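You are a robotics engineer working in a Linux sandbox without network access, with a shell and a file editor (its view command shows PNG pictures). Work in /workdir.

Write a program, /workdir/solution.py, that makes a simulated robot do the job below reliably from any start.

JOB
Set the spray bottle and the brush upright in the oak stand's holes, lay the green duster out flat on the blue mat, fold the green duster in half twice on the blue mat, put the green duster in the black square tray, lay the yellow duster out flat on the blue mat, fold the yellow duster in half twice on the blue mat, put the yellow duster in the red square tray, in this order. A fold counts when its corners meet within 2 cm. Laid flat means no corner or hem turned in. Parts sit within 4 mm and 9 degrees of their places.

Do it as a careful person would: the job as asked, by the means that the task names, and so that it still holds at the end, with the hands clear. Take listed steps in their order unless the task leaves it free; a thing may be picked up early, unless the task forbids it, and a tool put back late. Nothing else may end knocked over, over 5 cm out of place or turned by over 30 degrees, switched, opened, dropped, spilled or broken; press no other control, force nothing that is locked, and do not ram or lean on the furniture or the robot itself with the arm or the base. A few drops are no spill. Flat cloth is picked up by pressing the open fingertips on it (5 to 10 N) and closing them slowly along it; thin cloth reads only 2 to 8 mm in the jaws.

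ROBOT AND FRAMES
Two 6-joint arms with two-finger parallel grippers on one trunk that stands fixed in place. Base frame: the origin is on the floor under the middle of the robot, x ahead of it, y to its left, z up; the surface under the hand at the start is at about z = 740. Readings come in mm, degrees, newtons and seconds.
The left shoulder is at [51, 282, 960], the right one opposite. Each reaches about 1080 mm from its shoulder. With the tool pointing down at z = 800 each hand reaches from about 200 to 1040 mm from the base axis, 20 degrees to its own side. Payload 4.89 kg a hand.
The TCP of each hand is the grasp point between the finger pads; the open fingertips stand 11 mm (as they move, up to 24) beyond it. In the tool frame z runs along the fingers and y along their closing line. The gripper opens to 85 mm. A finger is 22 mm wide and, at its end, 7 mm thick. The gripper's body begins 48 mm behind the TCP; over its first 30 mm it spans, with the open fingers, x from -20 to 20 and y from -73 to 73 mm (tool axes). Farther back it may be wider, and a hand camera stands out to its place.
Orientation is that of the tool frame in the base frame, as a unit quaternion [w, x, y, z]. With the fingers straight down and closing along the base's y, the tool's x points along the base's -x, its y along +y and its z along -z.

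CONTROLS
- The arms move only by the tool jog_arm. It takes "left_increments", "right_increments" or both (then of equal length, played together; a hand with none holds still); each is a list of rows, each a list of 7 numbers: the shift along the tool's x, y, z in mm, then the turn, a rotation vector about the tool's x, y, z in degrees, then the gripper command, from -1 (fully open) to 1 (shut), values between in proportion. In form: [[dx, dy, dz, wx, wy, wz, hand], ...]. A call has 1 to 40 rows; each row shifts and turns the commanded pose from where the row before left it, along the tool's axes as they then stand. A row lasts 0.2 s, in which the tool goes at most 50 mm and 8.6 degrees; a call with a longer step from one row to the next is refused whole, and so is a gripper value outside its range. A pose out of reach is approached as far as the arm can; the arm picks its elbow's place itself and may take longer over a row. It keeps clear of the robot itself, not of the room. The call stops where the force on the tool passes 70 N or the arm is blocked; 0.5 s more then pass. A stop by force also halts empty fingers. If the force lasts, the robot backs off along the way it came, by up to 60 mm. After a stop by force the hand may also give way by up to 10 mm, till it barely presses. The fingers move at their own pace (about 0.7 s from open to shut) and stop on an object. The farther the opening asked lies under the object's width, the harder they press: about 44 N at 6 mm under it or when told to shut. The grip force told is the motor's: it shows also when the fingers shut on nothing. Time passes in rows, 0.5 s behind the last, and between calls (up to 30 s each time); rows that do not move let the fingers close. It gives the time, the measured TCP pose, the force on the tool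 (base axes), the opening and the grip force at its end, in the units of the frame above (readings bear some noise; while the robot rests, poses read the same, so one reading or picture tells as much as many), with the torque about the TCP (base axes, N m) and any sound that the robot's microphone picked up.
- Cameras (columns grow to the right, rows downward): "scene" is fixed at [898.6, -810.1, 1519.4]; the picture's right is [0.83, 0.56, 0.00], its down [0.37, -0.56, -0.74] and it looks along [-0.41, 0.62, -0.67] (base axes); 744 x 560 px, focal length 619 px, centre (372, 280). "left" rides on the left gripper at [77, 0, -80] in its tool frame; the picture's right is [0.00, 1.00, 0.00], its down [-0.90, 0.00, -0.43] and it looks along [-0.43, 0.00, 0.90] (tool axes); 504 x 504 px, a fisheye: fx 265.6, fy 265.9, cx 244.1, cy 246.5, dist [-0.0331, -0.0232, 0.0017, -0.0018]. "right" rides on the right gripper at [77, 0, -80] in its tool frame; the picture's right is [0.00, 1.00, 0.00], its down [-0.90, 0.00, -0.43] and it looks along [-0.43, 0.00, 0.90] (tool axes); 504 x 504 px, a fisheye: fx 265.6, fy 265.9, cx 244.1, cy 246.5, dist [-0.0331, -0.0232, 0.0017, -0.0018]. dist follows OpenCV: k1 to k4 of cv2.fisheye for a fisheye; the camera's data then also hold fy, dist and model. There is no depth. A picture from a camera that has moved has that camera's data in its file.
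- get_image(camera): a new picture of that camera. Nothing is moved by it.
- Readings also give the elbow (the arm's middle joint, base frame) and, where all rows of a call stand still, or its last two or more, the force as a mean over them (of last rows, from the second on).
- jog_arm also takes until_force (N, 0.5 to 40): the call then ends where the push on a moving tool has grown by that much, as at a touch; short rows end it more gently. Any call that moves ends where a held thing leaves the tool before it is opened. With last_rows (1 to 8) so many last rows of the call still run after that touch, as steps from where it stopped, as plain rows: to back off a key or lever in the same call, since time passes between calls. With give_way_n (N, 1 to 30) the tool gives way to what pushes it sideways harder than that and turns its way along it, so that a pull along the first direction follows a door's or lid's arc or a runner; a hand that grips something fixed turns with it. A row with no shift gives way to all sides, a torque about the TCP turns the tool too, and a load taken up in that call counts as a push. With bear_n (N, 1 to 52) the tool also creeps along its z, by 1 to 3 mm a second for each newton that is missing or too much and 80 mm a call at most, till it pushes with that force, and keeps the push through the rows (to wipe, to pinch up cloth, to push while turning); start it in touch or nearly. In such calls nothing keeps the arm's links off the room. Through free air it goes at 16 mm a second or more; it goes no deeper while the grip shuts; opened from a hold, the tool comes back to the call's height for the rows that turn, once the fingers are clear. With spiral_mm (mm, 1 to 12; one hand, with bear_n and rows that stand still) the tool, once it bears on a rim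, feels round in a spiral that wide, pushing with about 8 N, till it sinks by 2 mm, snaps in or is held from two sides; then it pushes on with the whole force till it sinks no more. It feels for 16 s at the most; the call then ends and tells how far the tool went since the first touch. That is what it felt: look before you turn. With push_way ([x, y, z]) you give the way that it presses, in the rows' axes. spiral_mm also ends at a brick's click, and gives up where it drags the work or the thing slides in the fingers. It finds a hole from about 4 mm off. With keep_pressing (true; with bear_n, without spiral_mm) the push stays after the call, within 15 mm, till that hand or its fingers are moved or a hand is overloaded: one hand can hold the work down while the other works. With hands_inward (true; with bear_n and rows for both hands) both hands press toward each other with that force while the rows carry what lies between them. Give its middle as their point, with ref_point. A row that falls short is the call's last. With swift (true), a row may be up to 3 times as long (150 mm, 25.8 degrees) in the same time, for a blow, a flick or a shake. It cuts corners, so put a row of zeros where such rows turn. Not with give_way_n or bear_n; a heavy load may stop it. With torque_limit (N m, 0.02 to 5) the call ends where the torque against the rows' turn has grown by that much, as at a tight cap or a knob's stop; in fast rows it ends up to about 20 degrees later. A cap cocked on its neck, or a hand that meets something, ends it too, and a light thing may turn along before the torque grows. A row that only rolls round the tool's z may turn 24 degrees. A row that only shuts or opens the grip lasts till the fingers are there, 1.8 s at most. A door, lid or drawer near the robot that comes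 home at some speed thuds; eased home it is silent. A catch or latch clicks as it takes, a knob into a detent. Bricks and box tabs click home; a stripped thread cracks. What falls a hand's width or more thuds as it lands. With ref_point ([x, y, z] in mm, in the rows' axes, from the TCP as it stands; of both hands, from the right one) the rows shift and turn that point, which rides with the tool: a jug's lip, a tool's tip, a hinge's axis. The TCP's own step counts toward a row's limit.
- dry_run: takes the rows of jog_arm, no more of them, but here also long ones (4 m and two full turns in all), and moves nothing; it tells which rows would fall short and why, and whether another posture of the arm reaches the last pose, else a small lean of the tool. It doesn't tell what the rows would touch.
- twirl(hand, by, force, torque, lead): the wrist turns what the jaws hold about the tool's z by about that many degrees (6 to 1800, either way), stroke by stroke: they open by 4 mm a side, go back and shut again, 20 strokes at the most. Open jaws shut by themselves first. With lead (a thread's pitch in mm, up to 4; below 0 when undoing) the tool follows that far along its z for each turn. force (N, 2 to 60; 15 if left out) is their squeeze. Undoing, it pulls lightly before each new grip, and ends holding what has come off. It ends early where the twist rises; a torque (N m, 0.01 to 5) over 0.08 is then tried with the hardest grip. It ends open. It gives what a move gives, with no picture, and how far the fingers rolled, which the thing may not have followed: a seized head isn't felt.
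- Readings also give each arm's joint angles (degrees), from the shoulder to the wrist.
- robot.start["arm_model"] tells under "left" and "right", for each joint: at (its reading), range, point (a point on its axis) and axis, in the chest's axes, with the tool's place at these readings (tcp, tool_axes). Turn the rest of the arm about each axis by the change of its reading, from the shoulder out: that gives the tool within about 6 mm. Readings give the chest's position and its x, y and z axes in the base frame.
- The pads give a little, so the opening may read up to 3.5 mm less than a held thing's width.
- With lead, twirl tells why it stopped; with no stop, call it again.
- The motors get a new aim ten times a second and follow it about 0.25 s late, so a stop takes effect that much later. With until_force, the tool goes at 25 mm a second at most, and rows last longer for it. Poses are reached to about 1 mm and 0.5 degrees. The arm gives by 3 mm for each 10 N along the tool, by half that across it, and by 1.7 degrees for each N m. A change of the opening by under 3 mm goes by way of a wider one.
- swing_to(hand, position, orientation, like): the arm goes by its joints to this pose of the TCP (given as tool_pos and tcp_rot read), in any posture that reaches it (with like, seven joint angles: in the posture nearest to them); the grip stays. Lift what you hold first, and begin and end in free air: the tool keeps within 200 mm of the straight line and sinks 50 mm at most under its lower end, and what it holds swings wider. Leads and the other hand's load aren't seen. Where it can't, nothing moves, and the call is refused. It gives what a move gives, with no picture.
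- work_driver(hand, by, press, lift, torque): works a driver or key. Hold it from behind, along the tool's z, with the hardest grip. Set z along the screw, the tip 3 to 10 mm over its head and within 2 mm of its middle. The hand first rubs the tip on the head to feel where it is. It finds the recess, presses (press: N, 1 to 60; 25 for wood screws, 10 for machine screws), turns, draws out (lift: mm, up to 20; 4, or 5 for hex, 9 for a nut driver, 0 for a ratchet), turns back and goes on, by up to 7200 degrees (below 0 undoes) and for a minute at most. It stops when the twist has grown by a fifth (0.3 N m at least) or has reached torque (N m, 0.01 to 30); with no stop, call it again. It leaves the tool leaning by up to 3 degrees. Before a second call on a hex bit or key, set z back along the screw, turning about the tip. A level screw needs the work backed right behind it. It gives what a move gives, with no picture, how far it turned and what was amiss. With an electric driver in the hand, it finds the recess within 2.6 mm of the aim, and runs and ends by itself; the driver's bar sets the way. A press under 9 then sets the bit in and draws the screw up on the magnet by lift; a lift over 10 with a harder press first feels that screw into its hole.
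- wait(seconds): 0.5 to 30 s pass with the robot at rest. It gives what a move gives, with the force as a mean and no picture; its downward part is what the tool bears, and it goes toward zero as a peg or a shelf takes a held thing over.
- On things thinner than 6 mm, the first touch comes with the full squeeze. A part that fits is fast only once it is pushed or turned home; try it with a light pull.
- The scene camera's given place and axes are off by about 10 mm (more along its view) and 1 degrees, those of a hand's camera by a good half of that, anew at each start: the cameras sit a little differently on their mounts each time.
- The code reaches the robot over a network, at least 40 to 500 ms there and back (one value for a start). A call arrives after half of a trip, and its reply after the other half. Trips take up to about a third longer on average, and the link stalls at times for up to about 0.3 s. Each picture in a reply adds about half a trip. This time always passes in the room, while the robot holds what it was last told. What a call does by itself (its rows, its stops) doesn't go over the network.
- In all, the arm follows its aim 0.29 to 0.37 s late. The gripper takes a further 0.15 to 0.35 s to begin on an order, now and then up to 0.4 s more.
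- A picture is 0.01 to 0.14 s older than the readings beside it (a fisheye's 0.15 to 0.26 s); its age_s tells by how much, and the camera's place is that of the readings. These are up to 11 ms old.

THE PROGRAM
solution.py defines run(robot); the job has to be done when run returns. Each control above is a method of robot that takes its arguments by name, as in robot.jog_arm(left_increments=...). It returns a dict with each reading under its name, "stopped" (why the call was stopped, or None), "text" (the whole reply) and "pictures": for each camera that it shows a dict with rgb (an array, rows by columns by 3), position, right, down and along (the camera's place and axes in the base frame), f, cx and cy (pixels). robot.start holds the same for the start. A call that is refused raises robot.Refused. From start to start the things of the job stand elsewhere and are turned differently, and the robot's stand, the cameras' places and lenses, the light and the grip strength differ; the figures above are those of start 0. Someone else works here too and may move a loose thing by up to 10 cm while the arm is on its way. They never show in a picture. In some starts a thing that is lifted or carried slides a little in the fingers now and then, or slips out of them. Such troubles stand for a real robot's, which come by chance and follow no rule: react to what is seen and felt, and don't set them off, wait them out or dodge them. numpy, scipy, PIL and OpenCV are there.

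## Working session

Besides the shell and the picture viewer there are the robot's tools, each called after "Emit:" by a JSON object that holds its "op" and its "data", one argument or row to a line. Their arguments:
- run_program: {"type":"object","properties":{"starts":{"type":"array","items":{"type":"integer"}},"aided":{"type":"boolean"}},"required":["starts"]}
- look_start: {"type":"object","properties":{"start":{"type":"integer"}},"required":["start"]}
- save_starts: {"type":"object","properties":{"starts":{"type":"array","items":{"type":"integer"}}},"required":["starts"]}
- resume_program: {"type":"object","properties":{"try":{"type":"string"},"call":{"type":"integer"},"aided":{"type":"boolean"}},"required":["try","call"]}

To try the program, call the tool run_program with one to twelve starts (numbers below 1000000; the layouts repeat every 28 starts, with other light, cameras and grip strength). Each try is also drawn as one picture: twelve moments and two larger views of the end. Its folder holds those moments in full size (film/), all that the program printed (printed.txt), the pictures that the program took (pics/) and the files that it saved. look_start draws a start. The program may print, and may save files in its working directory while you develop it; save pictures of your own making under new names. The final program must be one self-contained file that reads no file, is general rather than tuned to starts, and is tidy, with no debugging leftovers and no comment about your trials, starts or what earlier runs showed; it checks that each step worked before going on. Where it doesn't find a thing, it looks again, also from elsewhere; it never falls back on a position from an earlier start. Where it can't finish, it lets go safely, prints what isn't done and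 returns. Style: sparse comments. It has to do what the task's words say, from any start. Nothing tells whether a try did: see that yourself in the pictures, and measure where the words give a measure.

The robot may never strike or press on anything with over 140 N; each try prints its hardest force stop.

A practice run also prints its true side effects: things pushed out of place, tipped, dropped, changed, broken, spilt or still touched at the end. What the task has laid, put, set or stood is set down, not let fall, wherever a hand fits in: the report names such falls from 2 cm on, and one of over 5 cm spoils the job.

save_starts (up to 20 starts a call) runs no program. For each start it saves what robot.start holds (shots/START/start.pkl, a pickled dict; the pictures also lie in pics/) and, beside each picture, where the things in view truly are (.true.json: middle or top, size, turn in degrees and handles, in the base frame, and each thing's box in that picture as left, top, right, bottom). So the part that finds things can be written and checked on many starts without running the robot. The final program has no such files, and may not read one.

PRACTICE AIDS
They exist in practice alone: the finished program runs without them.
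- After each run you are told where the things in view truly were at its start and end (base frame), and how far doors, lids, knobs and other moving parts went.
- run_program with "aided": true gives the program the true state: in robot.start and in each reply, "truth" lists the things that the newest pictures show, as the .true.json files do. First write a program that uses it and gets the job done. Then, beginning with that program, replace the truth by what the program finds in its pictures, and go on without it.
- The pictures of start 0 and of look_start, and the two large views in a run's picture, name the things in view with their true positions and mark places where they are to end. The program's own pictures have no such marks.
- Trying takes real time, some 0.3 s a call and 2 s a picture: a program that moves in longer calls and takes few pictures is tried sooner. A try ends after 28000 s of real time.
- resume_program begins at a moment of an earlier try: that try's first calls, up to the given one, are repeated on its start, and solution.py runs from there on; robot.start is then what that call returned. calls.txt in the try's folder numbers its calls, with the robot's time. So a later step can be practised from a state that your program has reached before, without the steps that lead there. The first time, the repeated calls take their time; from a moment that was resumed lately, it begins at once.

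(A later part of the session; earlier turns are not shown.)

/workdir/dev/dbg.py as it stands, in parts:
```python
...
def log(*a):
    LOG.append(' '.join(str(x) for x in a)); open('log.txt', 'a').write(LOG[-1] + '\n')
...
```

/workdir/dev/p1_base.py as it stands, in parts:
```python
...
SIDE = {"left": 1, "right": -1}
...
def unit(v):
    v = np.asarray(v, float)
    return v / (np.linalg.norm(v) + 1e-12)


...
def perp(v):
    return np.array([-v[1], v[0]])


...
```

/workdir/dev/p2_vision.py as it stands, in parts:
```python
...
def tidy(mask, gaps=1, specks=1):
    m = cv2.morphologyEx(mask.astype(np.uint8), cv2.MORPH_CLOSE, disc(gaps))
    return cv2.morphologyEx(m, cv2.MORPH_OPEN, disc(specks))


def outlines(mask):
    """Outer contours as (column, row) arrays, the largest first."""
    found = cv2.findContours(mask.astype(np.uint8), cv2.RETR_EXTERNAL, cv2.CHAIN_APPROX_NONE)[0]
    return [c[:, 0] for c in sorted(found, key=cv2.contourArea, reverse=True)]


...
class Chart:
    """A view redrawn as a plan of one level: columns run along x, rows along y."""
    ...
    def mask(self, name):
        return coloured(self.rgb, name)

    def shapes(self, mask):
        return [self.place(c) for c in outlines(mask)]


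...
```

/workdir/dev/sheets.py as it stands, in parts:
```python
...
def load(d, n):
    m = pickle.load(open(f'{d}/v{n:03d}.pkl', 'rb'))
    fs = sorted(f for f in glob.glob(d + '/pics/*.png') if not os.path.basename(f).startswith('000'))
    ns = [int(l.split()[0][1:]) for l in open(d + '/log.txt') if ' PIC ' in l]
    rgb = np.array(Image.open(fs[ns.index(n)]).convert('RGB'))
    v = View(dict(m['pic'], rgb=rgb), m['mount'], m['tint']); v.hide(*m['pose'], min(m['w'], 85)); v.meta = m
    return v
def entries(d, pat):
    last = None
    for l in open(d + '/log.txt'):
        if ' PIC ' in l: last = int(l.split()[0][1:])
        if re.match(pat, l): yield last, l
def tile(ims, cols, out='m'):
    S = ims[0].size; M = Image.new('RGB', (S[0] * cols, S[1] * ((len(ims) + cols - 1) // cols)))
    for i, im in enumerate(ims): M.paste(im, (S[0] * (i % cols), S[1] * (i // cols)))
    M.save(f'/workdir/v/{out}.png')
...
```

Emit:
{"op": "run_program", "data": {
  "starts": [100,101,102,103,104,105,106,107,108,109]
}}

```text
start 100: the program ran to its end; ended at 597 s after 324 calls; force stops 0; side effects: none; picture: runs/053_start100/film.png
truly, at the start (base frame, mm): oak stand middle [777.0, -433.0, 756.0], turned -39.0 degrees; spray bottle middle [510.0, -463.0, 790.0], turned 140.0 degrees; dusting brush middle [622.0, -493.0, 780.0], turned 128.0 degrees; green duster middle [568.0, 398.0, 751.0]; blue mat top [685.0, 45.0, 742.0], turned -90.0 degrees; duster tray black top [575.0, -248.0, 744.0], turned -81.0 degrees; yellow duster middle [864.0, 416.0, 753.0]; duster tray red top [803.0, -265.0, 744.0], turned -83.0 degrees; square tray middle [803.0, -265.0, 750.0], turned -83.0 degrees; square tray middle [575.0, -248.0, 750.0], turned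 -81.0 degrees
truly, at the end (base frame, mm): oak stand middle [777.0, -433.0, 756.0], turned -39.0 degrees; spray bottle middle [759.0, -417.0, 798.0], turned 146.0 degrees; dusting brush middle [798.0, -451.0, 788.0], turned 103.0 degrees; green duster middle [574.0, -241.0, 757.0]; blue mat top [685.0, 45.0, 742.0], turned -90.0 degrees; duster tray black top [575.0, -248.0, 744.0], turned -81.0 degrees; yellow duster middle [802.0, -262.0, 758.0]; square tray middle [575.0, -248.0, 750.0], turned -81.0 degrees

start 101: the program ran to its end; ended at 598 s after 311 calls; force stops 0; side effects: none; picture: runs/053_start101/film.png
truly, at the start (base frame, mm): oak stand middle [716.0, -435.0, 756.0], turned 93.0 degrees; spray bottle middle [530.0, -473.0, 790.0], turned -49.0 degrees; dusting brush middle [637.0, -410.0, 780.0], turned 148.0 degrees; green duster middle [569.0, 412.0, 751.0]; blue mat top [685.0, 45.0, 742.0], turned -90.0 degrees; duster tray black top [573.0, -245.0, 744.0], turned -81.0 degrees; yellow duster middle [836.0, 399.0, 753.0]; duster tray red top [780.0, -235.0, 744.0], turned -90.0 degrees; square tray middle [573.0, -245.0, 750.0], turned -81.0 degrees; square tray middle [780.0, -235.0, 750.0], turned -90.0 degrees
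truly, at the end (base frame, mm): oak stand middle [716.0, -435.0, 756.0], turned 93.0 degrees; spray bottle middle [718.0, -459.0, 798.0], turned -46.0 degrees; dusting brush middle [715.0, -409.0, 788.0], turned 68.0 degrees; green duster middle [575.0, -238.0, 757.0]; blue mat top [685.0, 45.0, 742.0], turned -90.0 degrees; duster tray black top [573.0, -245.0, 744.0], turned -81.0 degrees; yellow duster middle [777.0, -231.0, 757.0]; duster tray red top [780.0, -235.0, 744.0], turned -90.0 degrees; square tray middle [573.0, -245.0, 750.0], turned -81.0 degrees

start 102: the program ran to its end; ended at 686 s after 345 calls; force stops 0; side effects: none; picture: runs/053_start102/film.png
truly, at the start (base frame, mm): oak stand middle [787.0, -473.0, 756.0], turned -63.0 degrees; spray bottle middle [691.0, -479.0, 790.0], turned 17.0 degrees; dusting brush middle [613.0, -461.0, 780.0], turned 123.0 degrees; green duster middle [525.0, 322.0, 751.0]; blue mat top [635.0, -5.0, 742.0], turned -90.0 degrees; duster tray black top [528.0, -283.0, 744.0], turned -86.0 degrees; yellow duster middle [803.0, 366.0, 753.0]; duster tray red top [723.0, -285.0, 744.0], turned -91.0 degrees; square tray middle [723.0, -285.0, 750.0], turned -91.0 degrees; square tray middle [528.0, -283.0, 750.0], turned -86.0 degrees
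truly, at the end (base frame, mm): oak stand middle [787.0, -474.0, 756.0], turned -63.0 degrees; spray bottle middle [777.0, -452.0, 798.0], turned 20.0 degrees; dusting brush middle [801.0, -500.0, 788.0], turned 72.0 degrees; green duster middle [542.0, -275.0, 757.0]; blue mat top [635.0, -5.0, 742.0], turned -90.0 degrees; duster tray black top [528.0, -282.0, 744.0], turned -86.0 degrees; yellow duster middle [722.0, -280.0, 757.0]; duster tray red top [722.0, -285.0, 744.0], turned -91.0 degrees; square tray middle [528.0, -282.0, 750.0], turned -86.0 degrees

start 103: the program ran to its end; ended at 758 s after 418 calls; force stops 1, the hardest at 70 N; side effects: none; picture: runs/053_start103/film.png
truly, at the start (base frame, mm): oak stand middle [754.0, -482.0, 756.0], turned -30.0 degrees; spray bottle middle [534.0, -422.0, 790.0], turned 38.0 degrees; dusting brush middle [641.0, -522.0, 780.0], turned -132.0 degrees; green duster middle [520.0, 391.0, 751.0]; blue mat top [635.0, -5.0, 742.0], turned -90.0 degrees; duster tray black top [540.0, -290.0, 744.0], turned -91.0 degrees; yellow duster middle [814.0, 320.0, 753.0]; duster tray red top [812.0, -287.0, 744.0], turned -70.0 degrees; square tray middle [540.0, -290.0, 750.0], turned -91.0 degrees; square tray middle [812.0, -287.0, 750.0], turned -70.0 degrees
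truly, at the end (base frame, mm): oak stand middle [754.0, -482.0, 756.0], turned -30.0 degrees; spray bottle middle [734.0, -469.0, 798.0], turned 35.0 degrees; dusting brush middle [780.0, -496.0, 788.0], turned -148.0 degrees; green duster middle [537.0, -280.0, 758.0]; blue mat top [635.0, -5.0, 742.0], turned -90.0 degrees; duster tray black top [540.0, -290.0, 744.0], turned -91.0 degrees; yellow duster middle [809.0, -283.0, 758.0]; duster tray red top [812.0, -287.0, 744.0], turned -70.0 degrees; square tray middle [540.0, -290.0, 750.0], turned -91.0 degrees

start 104: the program ran to its end; ended at 630 s after 326 calls; force stops 0; side effects: none; picture: runs/053_start104/film.png
truly, at the start (base frame, mm): oak stand middle [899.0, -409.0, 756.0], turned 41.0 degrees; spray bottle middle [679.0, -426.0, 790.0], turned 136.0 degrees; dusting brush middle [596.0, -507.0, 780.0], turned -60.0 degrees; green duster middle [577.0, 387.0, 751.0]; blue mat top [685.0, 45.0, 742.0], turned -90.0 degrees; duster tray black top [558.0, -240.0, 744.0], turned -91.0 degrees; yellow duster middle [864.0, 386.0, 753.0]; duster tray red top [782.0, -231.0, 744.0], turned -93.0 degrees; square tray middle [558.0, -240.0, 750.0], turned -91.0 degrees; square tray middle [782.0, -231.0, 750.0], turned -93.0 degrees
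truly, at the end (base frame, mm): oak stand middle [899.0, -409.0, 756.0], turned 41.0 degrees; spray bottle middle [881.0, -425.0, 798.0], turned 137.0 degrees; dusting brush middle [921.0, -390.0, 788.0], turned -19.0 degrees; green duster middle [557.0, -234.0, 757.0]; blue mat top [685.0, 45.0, 742.0], turned -90.0 degrees; duster tray black top [557.0, -240.0, 744.0], turned -91.0 degrees; yellow duster middle [787.0, -221.0, 757.0]; duster tray red top [782.0, -231.0, 744.0], turned -93.0 degrees; square tray middle [557.0, -240.0, 750.0], turned -91.0 degrees

start 105: the program ran to its end; ended at 723 s after 357 calls; force stops 0; side effects: none; picture: runs/053_start105/film.png
truly, at the start (base frame, mm): oak stand middle [841.0, -477.0, 756.0], turned -180.0 degrees; spray bottle middle [487.0, -487.0, 790.0], turned -111.0 degrees; dusting brush middle [655.0, -521.0, 780.0], turned 139.0 degrees; green duster middle [521.0, 314.0, 751.0]; blue mat top [635.0, -5.0, 742.0], turned -90.0 degrees; duster tray black top [538.0, -316.0, 744.0], turned -93.0 degrees; yellow duster middle [796.0, 371.0, 753.0]; duster tray red top [729.0, -289.0, 744.0], turned -90.0 degrees; spacer frame middle [620.0, -955.0, 754.0], turned -90.0 degrees; pad circuit board middle [705.0, -955.0, 762.0], turned -90.0 degrees
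truly, at the end (base frame, mm): oak stand middle [841.0, -477.0, 756.0], turned -180.0 degrees; spray bottle middle [865.0, -475.0, 798.0], turned -106.0 degrees; dusting brush middle [814.0, -477.0, 788.0], turned 144.0 degrees; green duster middle [550.0, -311.0, 757.0]; blue mat top [635.0, -5.0, 742.0], turned -90.0 degrees; duster tray black top [538.0, -316.0, 744.0], turned -93.0 degrees; yellow duster middle [728.0, -284.0, 760.0]; duster tray red top [729.0, -289.0, 744.0], turned -90.0 degrees; square tray middle [538.0, -316.0, 750.0], turned -93.0 degrees

start 106: the program ran to its end; ended at 819 s after 380 calls; force stops 0; side effects: none; picture: runs/053_start106/film.png
truly, at the start (base frame, mm): oak stand middle [839.0, -450.0, 756.0], turned -40.0 degrees; spray bottle middle [627.0, -520.0, 790.0], turned 153.0 degrees; dusting brush middle [623.0, -439.0, 780.0], turned 105.0 degrees; green duster middle [674.0, 345.0, 751.0]; blue mat top [785.0, -5.0, 742.0], turned -90.0 degrees; duster tray black top [666.0, -284.0, 744.0], turned -87.0 degrees; yellow duster middle [947.0, 345.0, 753.0]; duster tray red top [878.0, -289.0, 744.0], turned -90.0 degrees; square tray middle [666.0, -284.0, 750.0], turned -87.0 degrees; square tray middle [878.0, -289.0, 750.0], turned -90.0 degrees
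truly, at the end (base frame, mm): oak stand middle [839.0, -450.0, 756.0], turned -40.0 degrees; spray bottle middle [820.0, -434.0, 798.0], turned -168.0 degrees; dusting brush middle [861.0, -468.0, 788.0], turned 74.0 degrees; green duster middle [664.0, -277.0, 756.0]; blue mat top [785.0, -5.0, 742.0], turned -90.0 degrees; duster tray black top [666.0, -284.0, 744.0], turned -87.0 degrees; yellow duster middle [878.0, -286.0, 761.0]; duster tray red top [878.0, -288.0, 744.0], turned -90.0 degrees; square tray middle [666.0, -284.0, 750.0], turned -87.0 degrees

start 107: the program ran to its end; ended at 618 s after 314 calls; force stops 0; side effects: none; picture: runs/053_start107/film.png
truly, at the start (base frame, mm): oak stand middle [743.0, -518.0, 756.0], turned 179.0 degrees; spray bottle middle [854.0, -437.0, 790.0], turned -143.0 degrees; dusting brush middle [701.0, -449.0, 780.0], turned -20.0 degrees; green duster middle [734.0, 358.0, 751.0]; blue mat top [835.0, -5.0, 742.0], turned -90.0 degrees; duster tray black top [723.0, -304.0, 744.0], turned -84.0 degrees; yellow duster middle [1023.0, 313.0, 753.0]; duster tray red top [965.0, -291.0, 744.0], turned -83.0 degrees; square tray middle [723.0, -304.0, 750.0], turned -84.0 degrees
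truly, at the end (base frame, mm): oak stand middle [743.0, -518.0, 756.0], turned 179.0 degrees; spray bottle middle [767.0, -518.0, 798.0], turned -150.0 degrees; dusting brush middle [716.0, -517.0, 788.0], turned -26.0 degrees; green duster middle [723.0, -297.0, 756.0]; blue mat top [835.0, -5.0, 742.0], turned -90.0 degrees; duster tray black top [723.0, -304.0, 744.0], turned -84.0 degrees; yellow duster middle [960.0, -285.0, 757.0]; duster tray red top [965.0, -291.0, 744.0], turned -83.0 degrees

start 108: the program ran to its end; ended at 693 s after 365 calls; force stops 0; side effects: none; picture: runs/053_start108/film.png
truly, at the start (base frame, mm): oak stand middle [746.0, -419.0, 756.0], turned 80.0 degrees; spray bottle middle [560.0, -448.0, 790.0], turned 5.0 degrees; dusting brush middle [496.0, -349.0, 780.0], turned -26.0 degrees; green duster middle [560.0, 422.0, 751.0]; blue mat top [685.0, 95.0, 742.0], turned -90.0 degrees; duster tray black top [591.0, -188.0, 744.0], turned -92.0 degrees; yellow duster middle [820.0, 428.0, 753.0]; duster tray red top [799.0, -210.0, 744.0], turned -78.0 degrees; square tray middle [591.0, -188.0, 750.0], turned -92.0 degrees; square tray middle [799.0, -210.0, 750.0], turned -78.0 degrees
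truly, at the end (base frame, mm): oak stand middle [746.0, -419.0, 756.0], turned 80.0 degrees; spray bottle middle [743.0, -442.0, 798.0], turned 6.0 degrees; dusting brush middle [752.0, -392.0, 788.0], turned 37.0 degrees; green duster middle [589.0, -182.0, 757.0]; blue mat top [685.0, 95.0, 742.0], turned -90.0 degrees; duster tray black top [591.0, -188.0, 744.0], turned -92.0 degrees; yellow duster middle [800.0, -208.0, 757.0]; duster tray red top [799.0, -210.0, 744.0], turned -78.0 degrees

start 109: the program ran to its end; ended at 676 s after 364 calls; force stops 0; side effects: none; picture: runs/053_start109/film.png
truly, at the start (base frame, mm): oak stand middle [715.0, -491.0, 756.0], turned -164.0 degrees; spray bottle middle [582.0, -486.0, 790.0], turned -8.0 degrees; dusting brush middle [474.0, -509.0, 780.0], turned -72.0 degrees; green duster middle [522.0, 326.0, 751.0]; blue mat top [635.0, -5.0, 742.0], turned -90.0 degrees; duster tray black top [512.0, -329.0, 744.0], turned -87.0 degrees; yellow duster middle [815.0, 326.0, 753.0]; duster tray red top [771.0, -291.0, 744.0], turned -94.0 degrees; square tray middle [771.0, -291.0, 750.0], turned -94.0 degrees; square tray middle [512.0, -329.0, 750.0], turned -87.0 degrees
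truly, at the end (base frame, mm): oak stand middle [715.0, -491.0, 756.0], turned -164.0 degrees; spray bottle middle [739.0, -485.0, 798.0], turned -6.0 degrees; dusting brush middle [688.0, -500.0, 788.0], turned -48.0 degrees; green duster middle [508.0, -323.0, 756.0]; blue mat top [635.0, -5.0, 742.0], turned -90.0 degrees; duster tray black top [512.0, -328.0, 744.0], turned -87.0 degrees; yellow duster middle [772.0, -292.0, 758.0]; duster tray red top [771.0, -291.0, 744.0], turned -94.0 degrees; square tray middle [512.0, -328.0, 750.0], turned -87.0 degrees
```

```bash
cd /workdir/runs; for d in 053*; do echo == $d; grep -E "^NOTE|^CREASE|BLOCKED|MOVED|SOUND|FAIL" $d/log.txt | sed -E 's/ c \[\[.*//; s/NOTE //; s/CREASE //; s/ green//; s/ yellow//' | cut -c1-120 | tr '\n' ';'; echo; cat $d/printed.txt; done; cd ../dev; python3 o3.py '053*' 10
```

```text
== 053_start100
sheet;sheet;e0.0t0 [-4 -6] [-2.5 -1.5];fold1;e0.0t0 [-4] [3.2];e1.3t0 [-4] [-4.4];fold2;pushed;stow;sheet;sheet;sheet;sheet;sheet;e0.0t0 [-2 -6] [-2.  -1.4];fold1;e0.0t0 [-5] [2.1];fold2;pushed;stow;
== 053_start101
sheet;MOVED;sheet;sheet;sheet;e0.0t0 [-10  -2] [ 0.1 -1.5];fold1;e0.0t0 [-5] [-0.1];fold2;pushed;stow;sheet;sheet;sheet;e0.0t0 [-5 -3] [8.5 7.4];e7.9t0 [-3 -3] [1.5 2.3];fold1;e0.0t0 [-7] [-2.3];fold2;pushed;stow;
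== 053_start102
sheet;sheet;e0.0t0 [-5 -4] [-0.5 -2.8];fold1;e0.0t0 [-3] [8.1];e3.2t0 [-3] [3.1];fold2;pushed;stow;sheet;sheet;sheet;sheet;sheet;e0.0t0 [-5  0] [ 7.4 -3.4];e2.0t2 [-5 -1] [ 4.4 -2.4];fold1;e0.0t0 [-5] [6.8];e2.7t0 [-5] [-0.2];fold2;pushed;stow;
== 053_start103
sheet;sheet;e0.0t0 [-1 -4] [ 3.5 -4.7];fold1;e0.0t0 [-1] [3.8];e1.5t0 [-1] [3.2];fold2;pushed;stow;sheet;MOVED;sheet;sheet;sheet;sheet;e0.0t0 [-2 -9] [-2.5 -8.5];e-5.0t0 [1 0] [-1.5 -inf];fold1;sheet;sheet;sheet;e0.0t0 [-2 -6] [ 0.2 -4.1];fold1;e0.0t0 [11] [-21.8];fold2;fold1;e0.0t0 [0] [0.5];fold2;pushed;stow;
== 053_start104
sheet;sheet;e0.0t0 [-10  -2] [ 1.9 -1.3];fold1;e0.0t0 [-1] [3.7];e1.5t0 [-1] [0.8];fold2;pushed;stow;sheet;sheet;sheet;sheet;sheet;e0.0t0 [-1 -7] [ 0.5 -0.3];fold1;e0.0t0 [-3] [0.1];fold2;pushed;stow;
== 053_start105
sheet;sheet;e0.0t0 [-11  -3] [ 1.5 -1.4];fold1;e0.0t0 [-2] [0.8];fold2;pushed;stow;sheet;MOVED;sheet;sheet;sheet;sheet;e0.0t0 [-3  0] [ 0.5 -inf];fold1;sheet;sheet;e0.0t0 [-10  -2] [-0.4 -2.6];fold1;e0.0t0 [-3] [-5.];fold2;pushed;stow;
== 053_start106
sheet;sheet;e0.0t0 [-5 -6] [ 3.2 -1.2];fold1;e0.0t0 [-3] [8.];e3.2t0 [-5] [-1.4];fold2;pushed;stow;sheet;sheet;sheet;sheet;e0.0t0 [-5 -4] [18.5  9.5];fold1;sheet;sheet;sheet;e0.0t0 [-4 -6] [16.1  1.7];e8.9t4 [-4 -5] [ 2.8 -4.1];fold1;e0.0t0 [-2] [0.5];fold2;pushed;stow;
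== 053_start107
sheet;sheet;e0.0t0 [-9 -3] [ 2.3 -0.4];fold1;e0.0t0 [1] [3.5];e1.4t0 [1] [1.8];fold2;pushed;stow;sheet;sheet;sheet;sheet;sheet;e0.0t0 [ 0 -1] [ 3.5 -2.2];fold1;e0.0t0 [-2] [-4.1];fold2;pushed;stow;
== 053_start108
sheet;MOVED;sheet;sheet;sheet;e0.0t0 [-10  -4] [ 0.5 -1.4];fold1;e0.0t0 [-3] [-0.7];fold2;pushed;stow;sheet;MOVED;sheet;sheet;sheet;sheet;sheet;e0.0t0 [-4 -4] [-2.5 -3.5];e-3.0t0 [-4 -3] [-1.5 -3.2];fold1;e0.0t0 [-5] [3.1];e1.2t0 [-5] [-1.2];fold2;pushed;stow;
== 053_start109
sheet;sheet;e0.0t0 [-10  -5] [ 1.5 -2.5];fold1;e0.0t0 [-4] [9.9];e4.0t0 [-4] [-4.1];e2.9t0 [-4] [-3.1];fold2;pushed;stow;sheet;MOVED;sheet;sheet;sheet;sheet;sheet;sheet;e0.0t0 [-4 -5] [-1.5 -1.6];fold1;e0.0t0 [-4] [3.1];e1.2t0 [-4] [2.1];fold2;pushed;stow;
```

View /workdir/v/m.png

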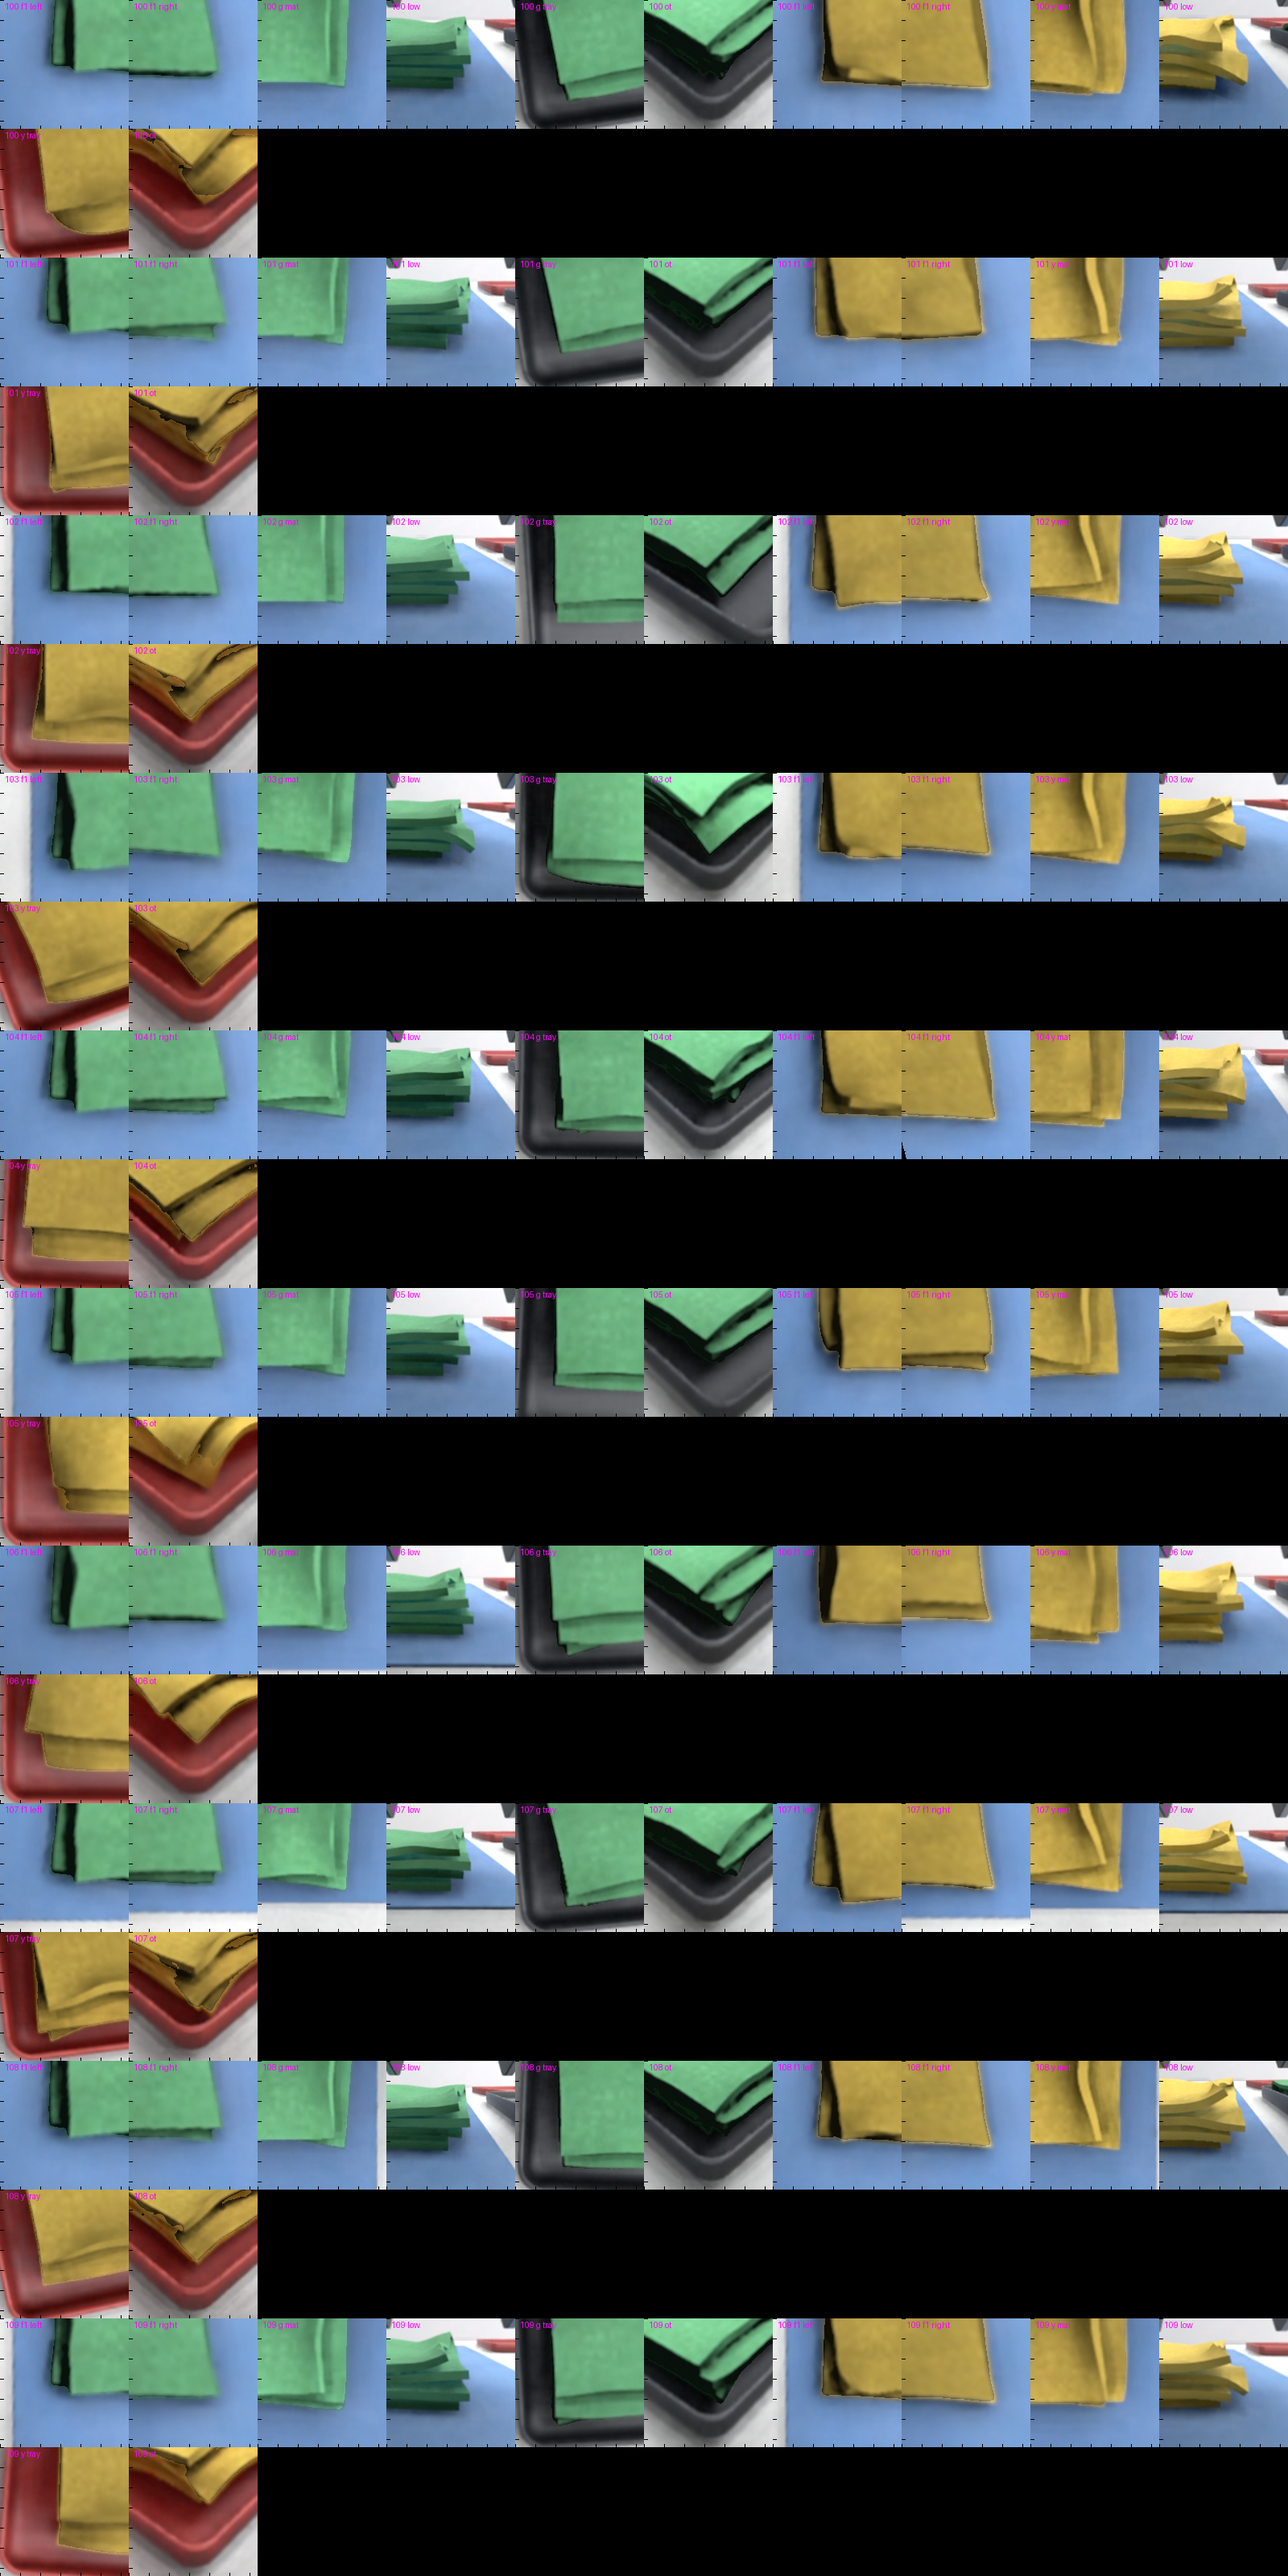

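```bash
cd /workdir/runs; grep -n -B6 -A6 -i "passed\|70 N\|stopped in.*force on the tool p" 053_start103/log.txt | cut -c1-260 | head -50; grep -n -i "stopped" 053_start103/log.txt | cut -c1-260
```

```text
430-#339 t=613.0 scoop:1055<fold_second:1301<finish:1405  | l [522.0, 149.4, 782.2] F[-0.3, 0.4, 0.5] w39.5  
431-#340 t=614.1 settle:544<scoop:1056<fold_second:1301<finish:1405  | l [523.1, 149.6, 782.2] F[-0.2, -0.4, 1.1] w39.5  
432-#341 t=615.2 settle:544<scoop:1056<fold_second:1301<finish:1405  | l [523.3, 148.8, 782.2] F[0.0, 0.1, -0.7] w39.5  
433-#342 t=616.3 settle:544<scoop:1056<fold_second:1301<finish:1405  | l [522.2, 148.3, 783.2] F[-0.3, -0.2, 0.3] w39.5  
434-#343 t=617.5 settle:544<scoop:1056<fold_second:1301<finish:1405  | l [522.7, 150.3, 782.4] F[0.4, 0.0, -0.2] w39.5  
435-#344 t=619.8 scoop:1057<fold_second:1301<finish:1405 {'bear_n': 9} | l [523.1, 148.3, 766.5] F[-1.2, 3.7, 6.3] w40.5  
436:#345 t=621.9 scoop:1058<fold_second:1301<finish:1405 {'bear_n': 9} | l [524.0, 151.3, 769.2] F[-2.0, 0.8, 8.4] w18.4 stopped in row 8 (left hand): the force on the tool passed its limit at 70 N (the readings 
437-PINCH [18.4]
438-#346 t=626.0 carry_over:1253<fold_second:1305<finish:1405  | l [520.4, -90.6, 784.7] F[0.1, -0.6, 0.8] w6.1  
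439-#347 PIC left crease:1225<carry_over:1254<fold_second:1305<finish:1405
440-CREASE e0.0t0 [11] [-21.8]
441-#348 t=629.9 carry_over:1263<fold_second:1305<finish:1405  | l [524.7, 150.6, 773.4] F[0.4, -0.4, 0.4] w6.1  
442-#349 t=633.4 release:1074<carry_over:1264<fold_second:1305<finish:1405  | l [526.3, 163.4, 872.5] F[0.5, -0.5, 0.8] w84.9  
58:#47 t=69.3 insert:857<seat:934 {'until_force': 5} | r [733.5, -469.1, 814.5] F[-0.3, 0.4, 0.6] w31.7 stopped in row 10 (right hand): the force on the tool changed by as much as was asked; the 
108:#84 t=111.9 insert:857<seat:934 {'until_force': 5} | r [778.8, -494.9, 804.2] F[0.2, 0.0, 1.3] w26.4 stopped in row 10 (right hand): the force on the tool changed by as much as was asked; the 
436:#345 t=621.9 scoop:1058<fold_second:1301<finish:1405 {'bear_n': 9} | l [524.0, 151.3, 769.2] F[-2.0, 0.8, 8.4] w18.4 stopped in row 8 (left hand): the force on the tool passed its limit at 70 N (the readings 
```

```bash
cd /workdir/runs; grep -l "passed its limit" */log.txt | tr '\n' ' '; grep -h "passed its limit" 04*/log.txt 05*/log.txt | cut -c1-200; grep -B6 "inf\]" 053_start10[35]/log.txt | cut -c1-230; cd ../dev; cat > inf.py <<'E'
from sheets import *
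ims=[]
for d in sorted(glob.glob('/workdir/runs/'+sys.argv[1])):
    c=None
    for n,l in entries(d,'NOTE sheet|CREASE.*inf'):
        if l.startswith('NOTE'): c=np.array(eval(re.search(r' c (\[\[.*?\]\])', l).group(1))); continue
        v=load(d,n); onward=perp(unit(c[3]-c[0])); ch=Chart(v,c[0]-onward*60,130,746)
        ims.append(Image.fromarray(v.pic['rgb']))
        a=np.uint8((ch.rgb*0.9).clip(0,1)*255); m=tidy(ch.mask('yellow'),2,4)
        for o in outlines(m): a[o[:,1],o[:,0]]=(255,0,0)
        q=np.int32(c[0]-ch.origin); cv2.circle(a,tuple(map(int,q)),3,(0,255,0))
        ims.append(Image.fromarray(a).resize((504,504)))
tile(ims,4)
E
python3 inf.py '053*'
```

```text
053_start103/log.txt #345 t=621.9 scoop:1058<fold_second:1301<finish:1405 {'bear_n': 9} | l [524.0, 151.3, 769.2] F[-2.0, 0.8, 8.4] w18.4 stopped in row 8 (left hand): the force on the tool passed its limit at 70 N (the r
053_start103/log.txt-#262 PIC right crease:1225<carry_over:1254<fold_first:1294<finish:1403
053_start103/log.txt-CREASE e0.0t0 [-2 -9] [-2.5 -8.5]
053_start103/log.txt-#263 t=470.0 carry_over:1266<fold_first:1294<finish:1403  | l [651.3, 119.6, 859.9] F[0.7, -0.7, -0.2] w4.8 | r [651.8, -95.6, 860.7] F[0.3, -0.1, -0.6] w1.6  
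053_start103/log.txt-#264 t=473.4 carry_over:1253<fold_first:1294<finish:1403  | l [501.3, 117.8, 785.4] F[-0.4, -0.7, 0.2] w4.8 | r [502.0, -97.7, 784.4] F[0.8, -0.1, 0.5] w1.6  
053_start103/log.txt-#265 PIC left crease:1225<carry_over:1254<fold_first:1294<finish:1403
053_start103/log.txt-#266 PIC right crease:1225<carry_over:1254<fold_first:1294<finish:1403
053_start103/log.txt:CREASE e-5.0t0 [1 0] [-1.5 -inf]
--
053_start105/log.txt-#257 t=508.2 scoop:1057<fold_first:1287<finish:1403 {'bear_n': 7} | l [713.2, 119.4, 768.4] F[-1.8, 1.0, 6.1] w31.4 | r [706.4, -96.9, 768.4] F[0.7, 0.3, 6.1] w30.0  
053_start105/log.txt-#258 t=510.9 scoop:1058<fold_first:1287<finish:1403 {'bear_n': 7} | l [700.7, 119.8, 770.1] F[1.8, -1.1, 7.2] w4.8 | r [694.7, -95.8, 769.1] F[0.8, 0.2, 7.6] w5.0  
053_start105/log.txt-PINCH [4.8, 5.0]
053_start105/log.txt-#259 t=515.2 carry_over:1253<fold_first:1294<finish:1403  | l [505.4, 123.7, 782.8] F[-0.5, -0.1, 0.0] w4.8 | r [486.6, -91.5, 781.9] F[-0.2, -0.4, -0.4] w4.8  
053_start105/log.txt-#260 PIC left crease:1225<carry_over:1254<fold_first:1294<finish:1403
053_start105/log.txt-#261 PIC right crease:1225<carry_over:1254<fold_first:1294<finish:1403
053_start105/log.txt:CREASE e0.0t0 [-3  0] [ 0.5 -inf]
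```

View /workdir/v/m.png

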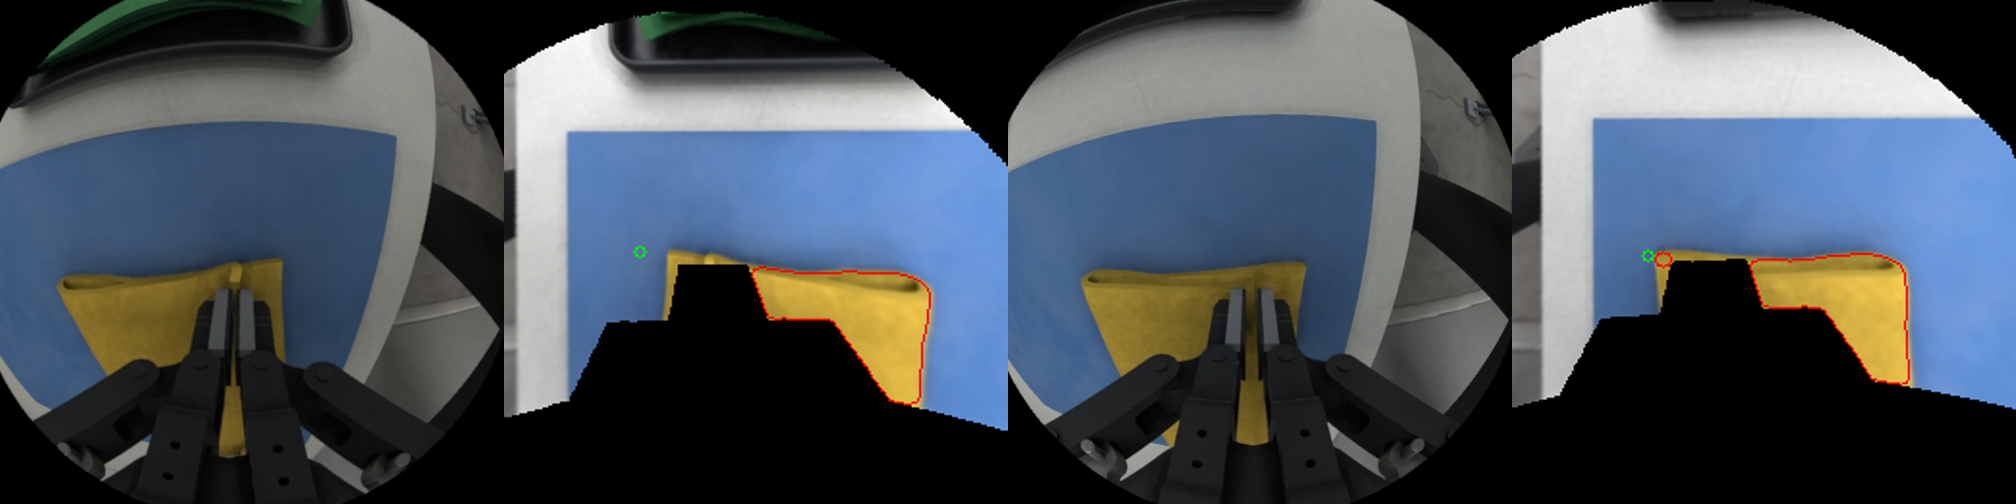

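```bash
cd /workdir/dev; cat > t_cr.py <<'E'
from sheets import *
def crease(v,col,corner,onward,outward,k):
    chart = Chart(v, corner - onward * 60, 130, 746)
    rim = np.vstack([np.zeros((0, 2))] + chart.shapes(tidy(chart.mask(col), 2, k)))
    ahead, inside = (rim - corner) @ onward, (corner - rim) @ outward
    hem, back = ahead[(inside < 22) & (abs(ahead) < 40)], ahead[(abs(inside - 20) < 8) & (ahead < -85)]
    if not (len(hem) and len(back)): return 0.0, np.inf
    return np.percentile(hem, 95), np.percentile(hem, 95) - np.median(back[back < back.min() + 7])
R={}
for d in sorted(glob.glob('/workdir/runs/053*')):
    for l in open(d+'/log.txt'):
        if l.startswith('NOTE'): c=np.array(eval(re.search(r' c (\[\[.*?\]\])', l).group(1)),float); col=l.split()[2]
        if ' PIC ' in l and 'crease' in l:
            v=load(d,int(l.split()[0][1:])); h=l.split()[2]
            if 'fold_first' in l: near=unit(c[3]-c[0]); a=(c[3] if h=='left' else c[0],perp(near),near*SIDE[h]); key='1'+h
            else: al=unit(c[1]-c[2]); a=(c[0],al,-perp(al)); key='2'
            R.setdefault(key+col,[]).append([crease(v,col,*a,k)[1] for k in (4,2,1)])
for k,r in R.items():
    r=np.array(r); print(k,'\n',(r[:,1]-r[:,0]).round(1),'\n',(r[:,2]-r[:,0]).round(1), r[np.isinf(r[:,0])])
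E
python3 t_cr.py; python3 lw.py '053*'
```

```text
1leftgreen 
 [-0.  -0.  -0.   0.1 -0.  -0.   0.   0.  -0.   0. ] 
 [-0.  -0.  -0.   0.1  0.   0.   0.   0.   0.   0. ] []
1rightgreen 
 [ 0.  -0.   0.  -0.3 -0.  -0.   0.2 -0.  -0.   0. ] 
 [ 0.  -0.   0.  -0.3 -0.  -0.   0.3 -0.  -0.   0. ] []
2green 
 [ 0.2  0.7  0.9 -0.   0.  -0.   0.1  0.1  0.9  0.9  0.   0.8  0.1  0.1
  0.   1.   0.   0.2] 
 [1.  0.8 0.9 0.  0.2 0.7 0.1 0.1 0.9 0.9 0.  0.8 0.1 0.8 0.  1.  0.  1. ] []
1leftyellow 
 [-0.  -0.   0.  -0.  -0.   0.   0.   0.1 -0.  -0.   0.9  0.   0.   1.
 -0.   0.   0.  -0. ] 
 [-0.  -0.   0.  -0.  -0.   0.   0.   0.1 -0.  -0.   0.6  0.   0.   1.
 -0.   0.   0.  -0. ] []
1rightyellow 
 [ 0.  -0.   0.  -0.   0.2  0.  -inf -0.   0.1 -0.1  0.   0.   0.2  0.2
 -0.   0.   0.   0. ] 
 [ 0.  -0.   0.  -0.   0.2  0.  -inf -0.   0.  -0.6  0.   0.   0.1  0.2
 -0.1  0.   0.  -0. ] [[ inf 135. 135.]]
2yellow 
 [-0.   0.9  0.1  0.1 -0.   0.1  0.1 -0.   0.   0.   0.   0.7 -0.   0.7] 
 [-0.   1.4  0.2  1.  -0.1  0.1  0.9 -0.   0.   0.   0.2  0.7 -0.   0.7] []
```

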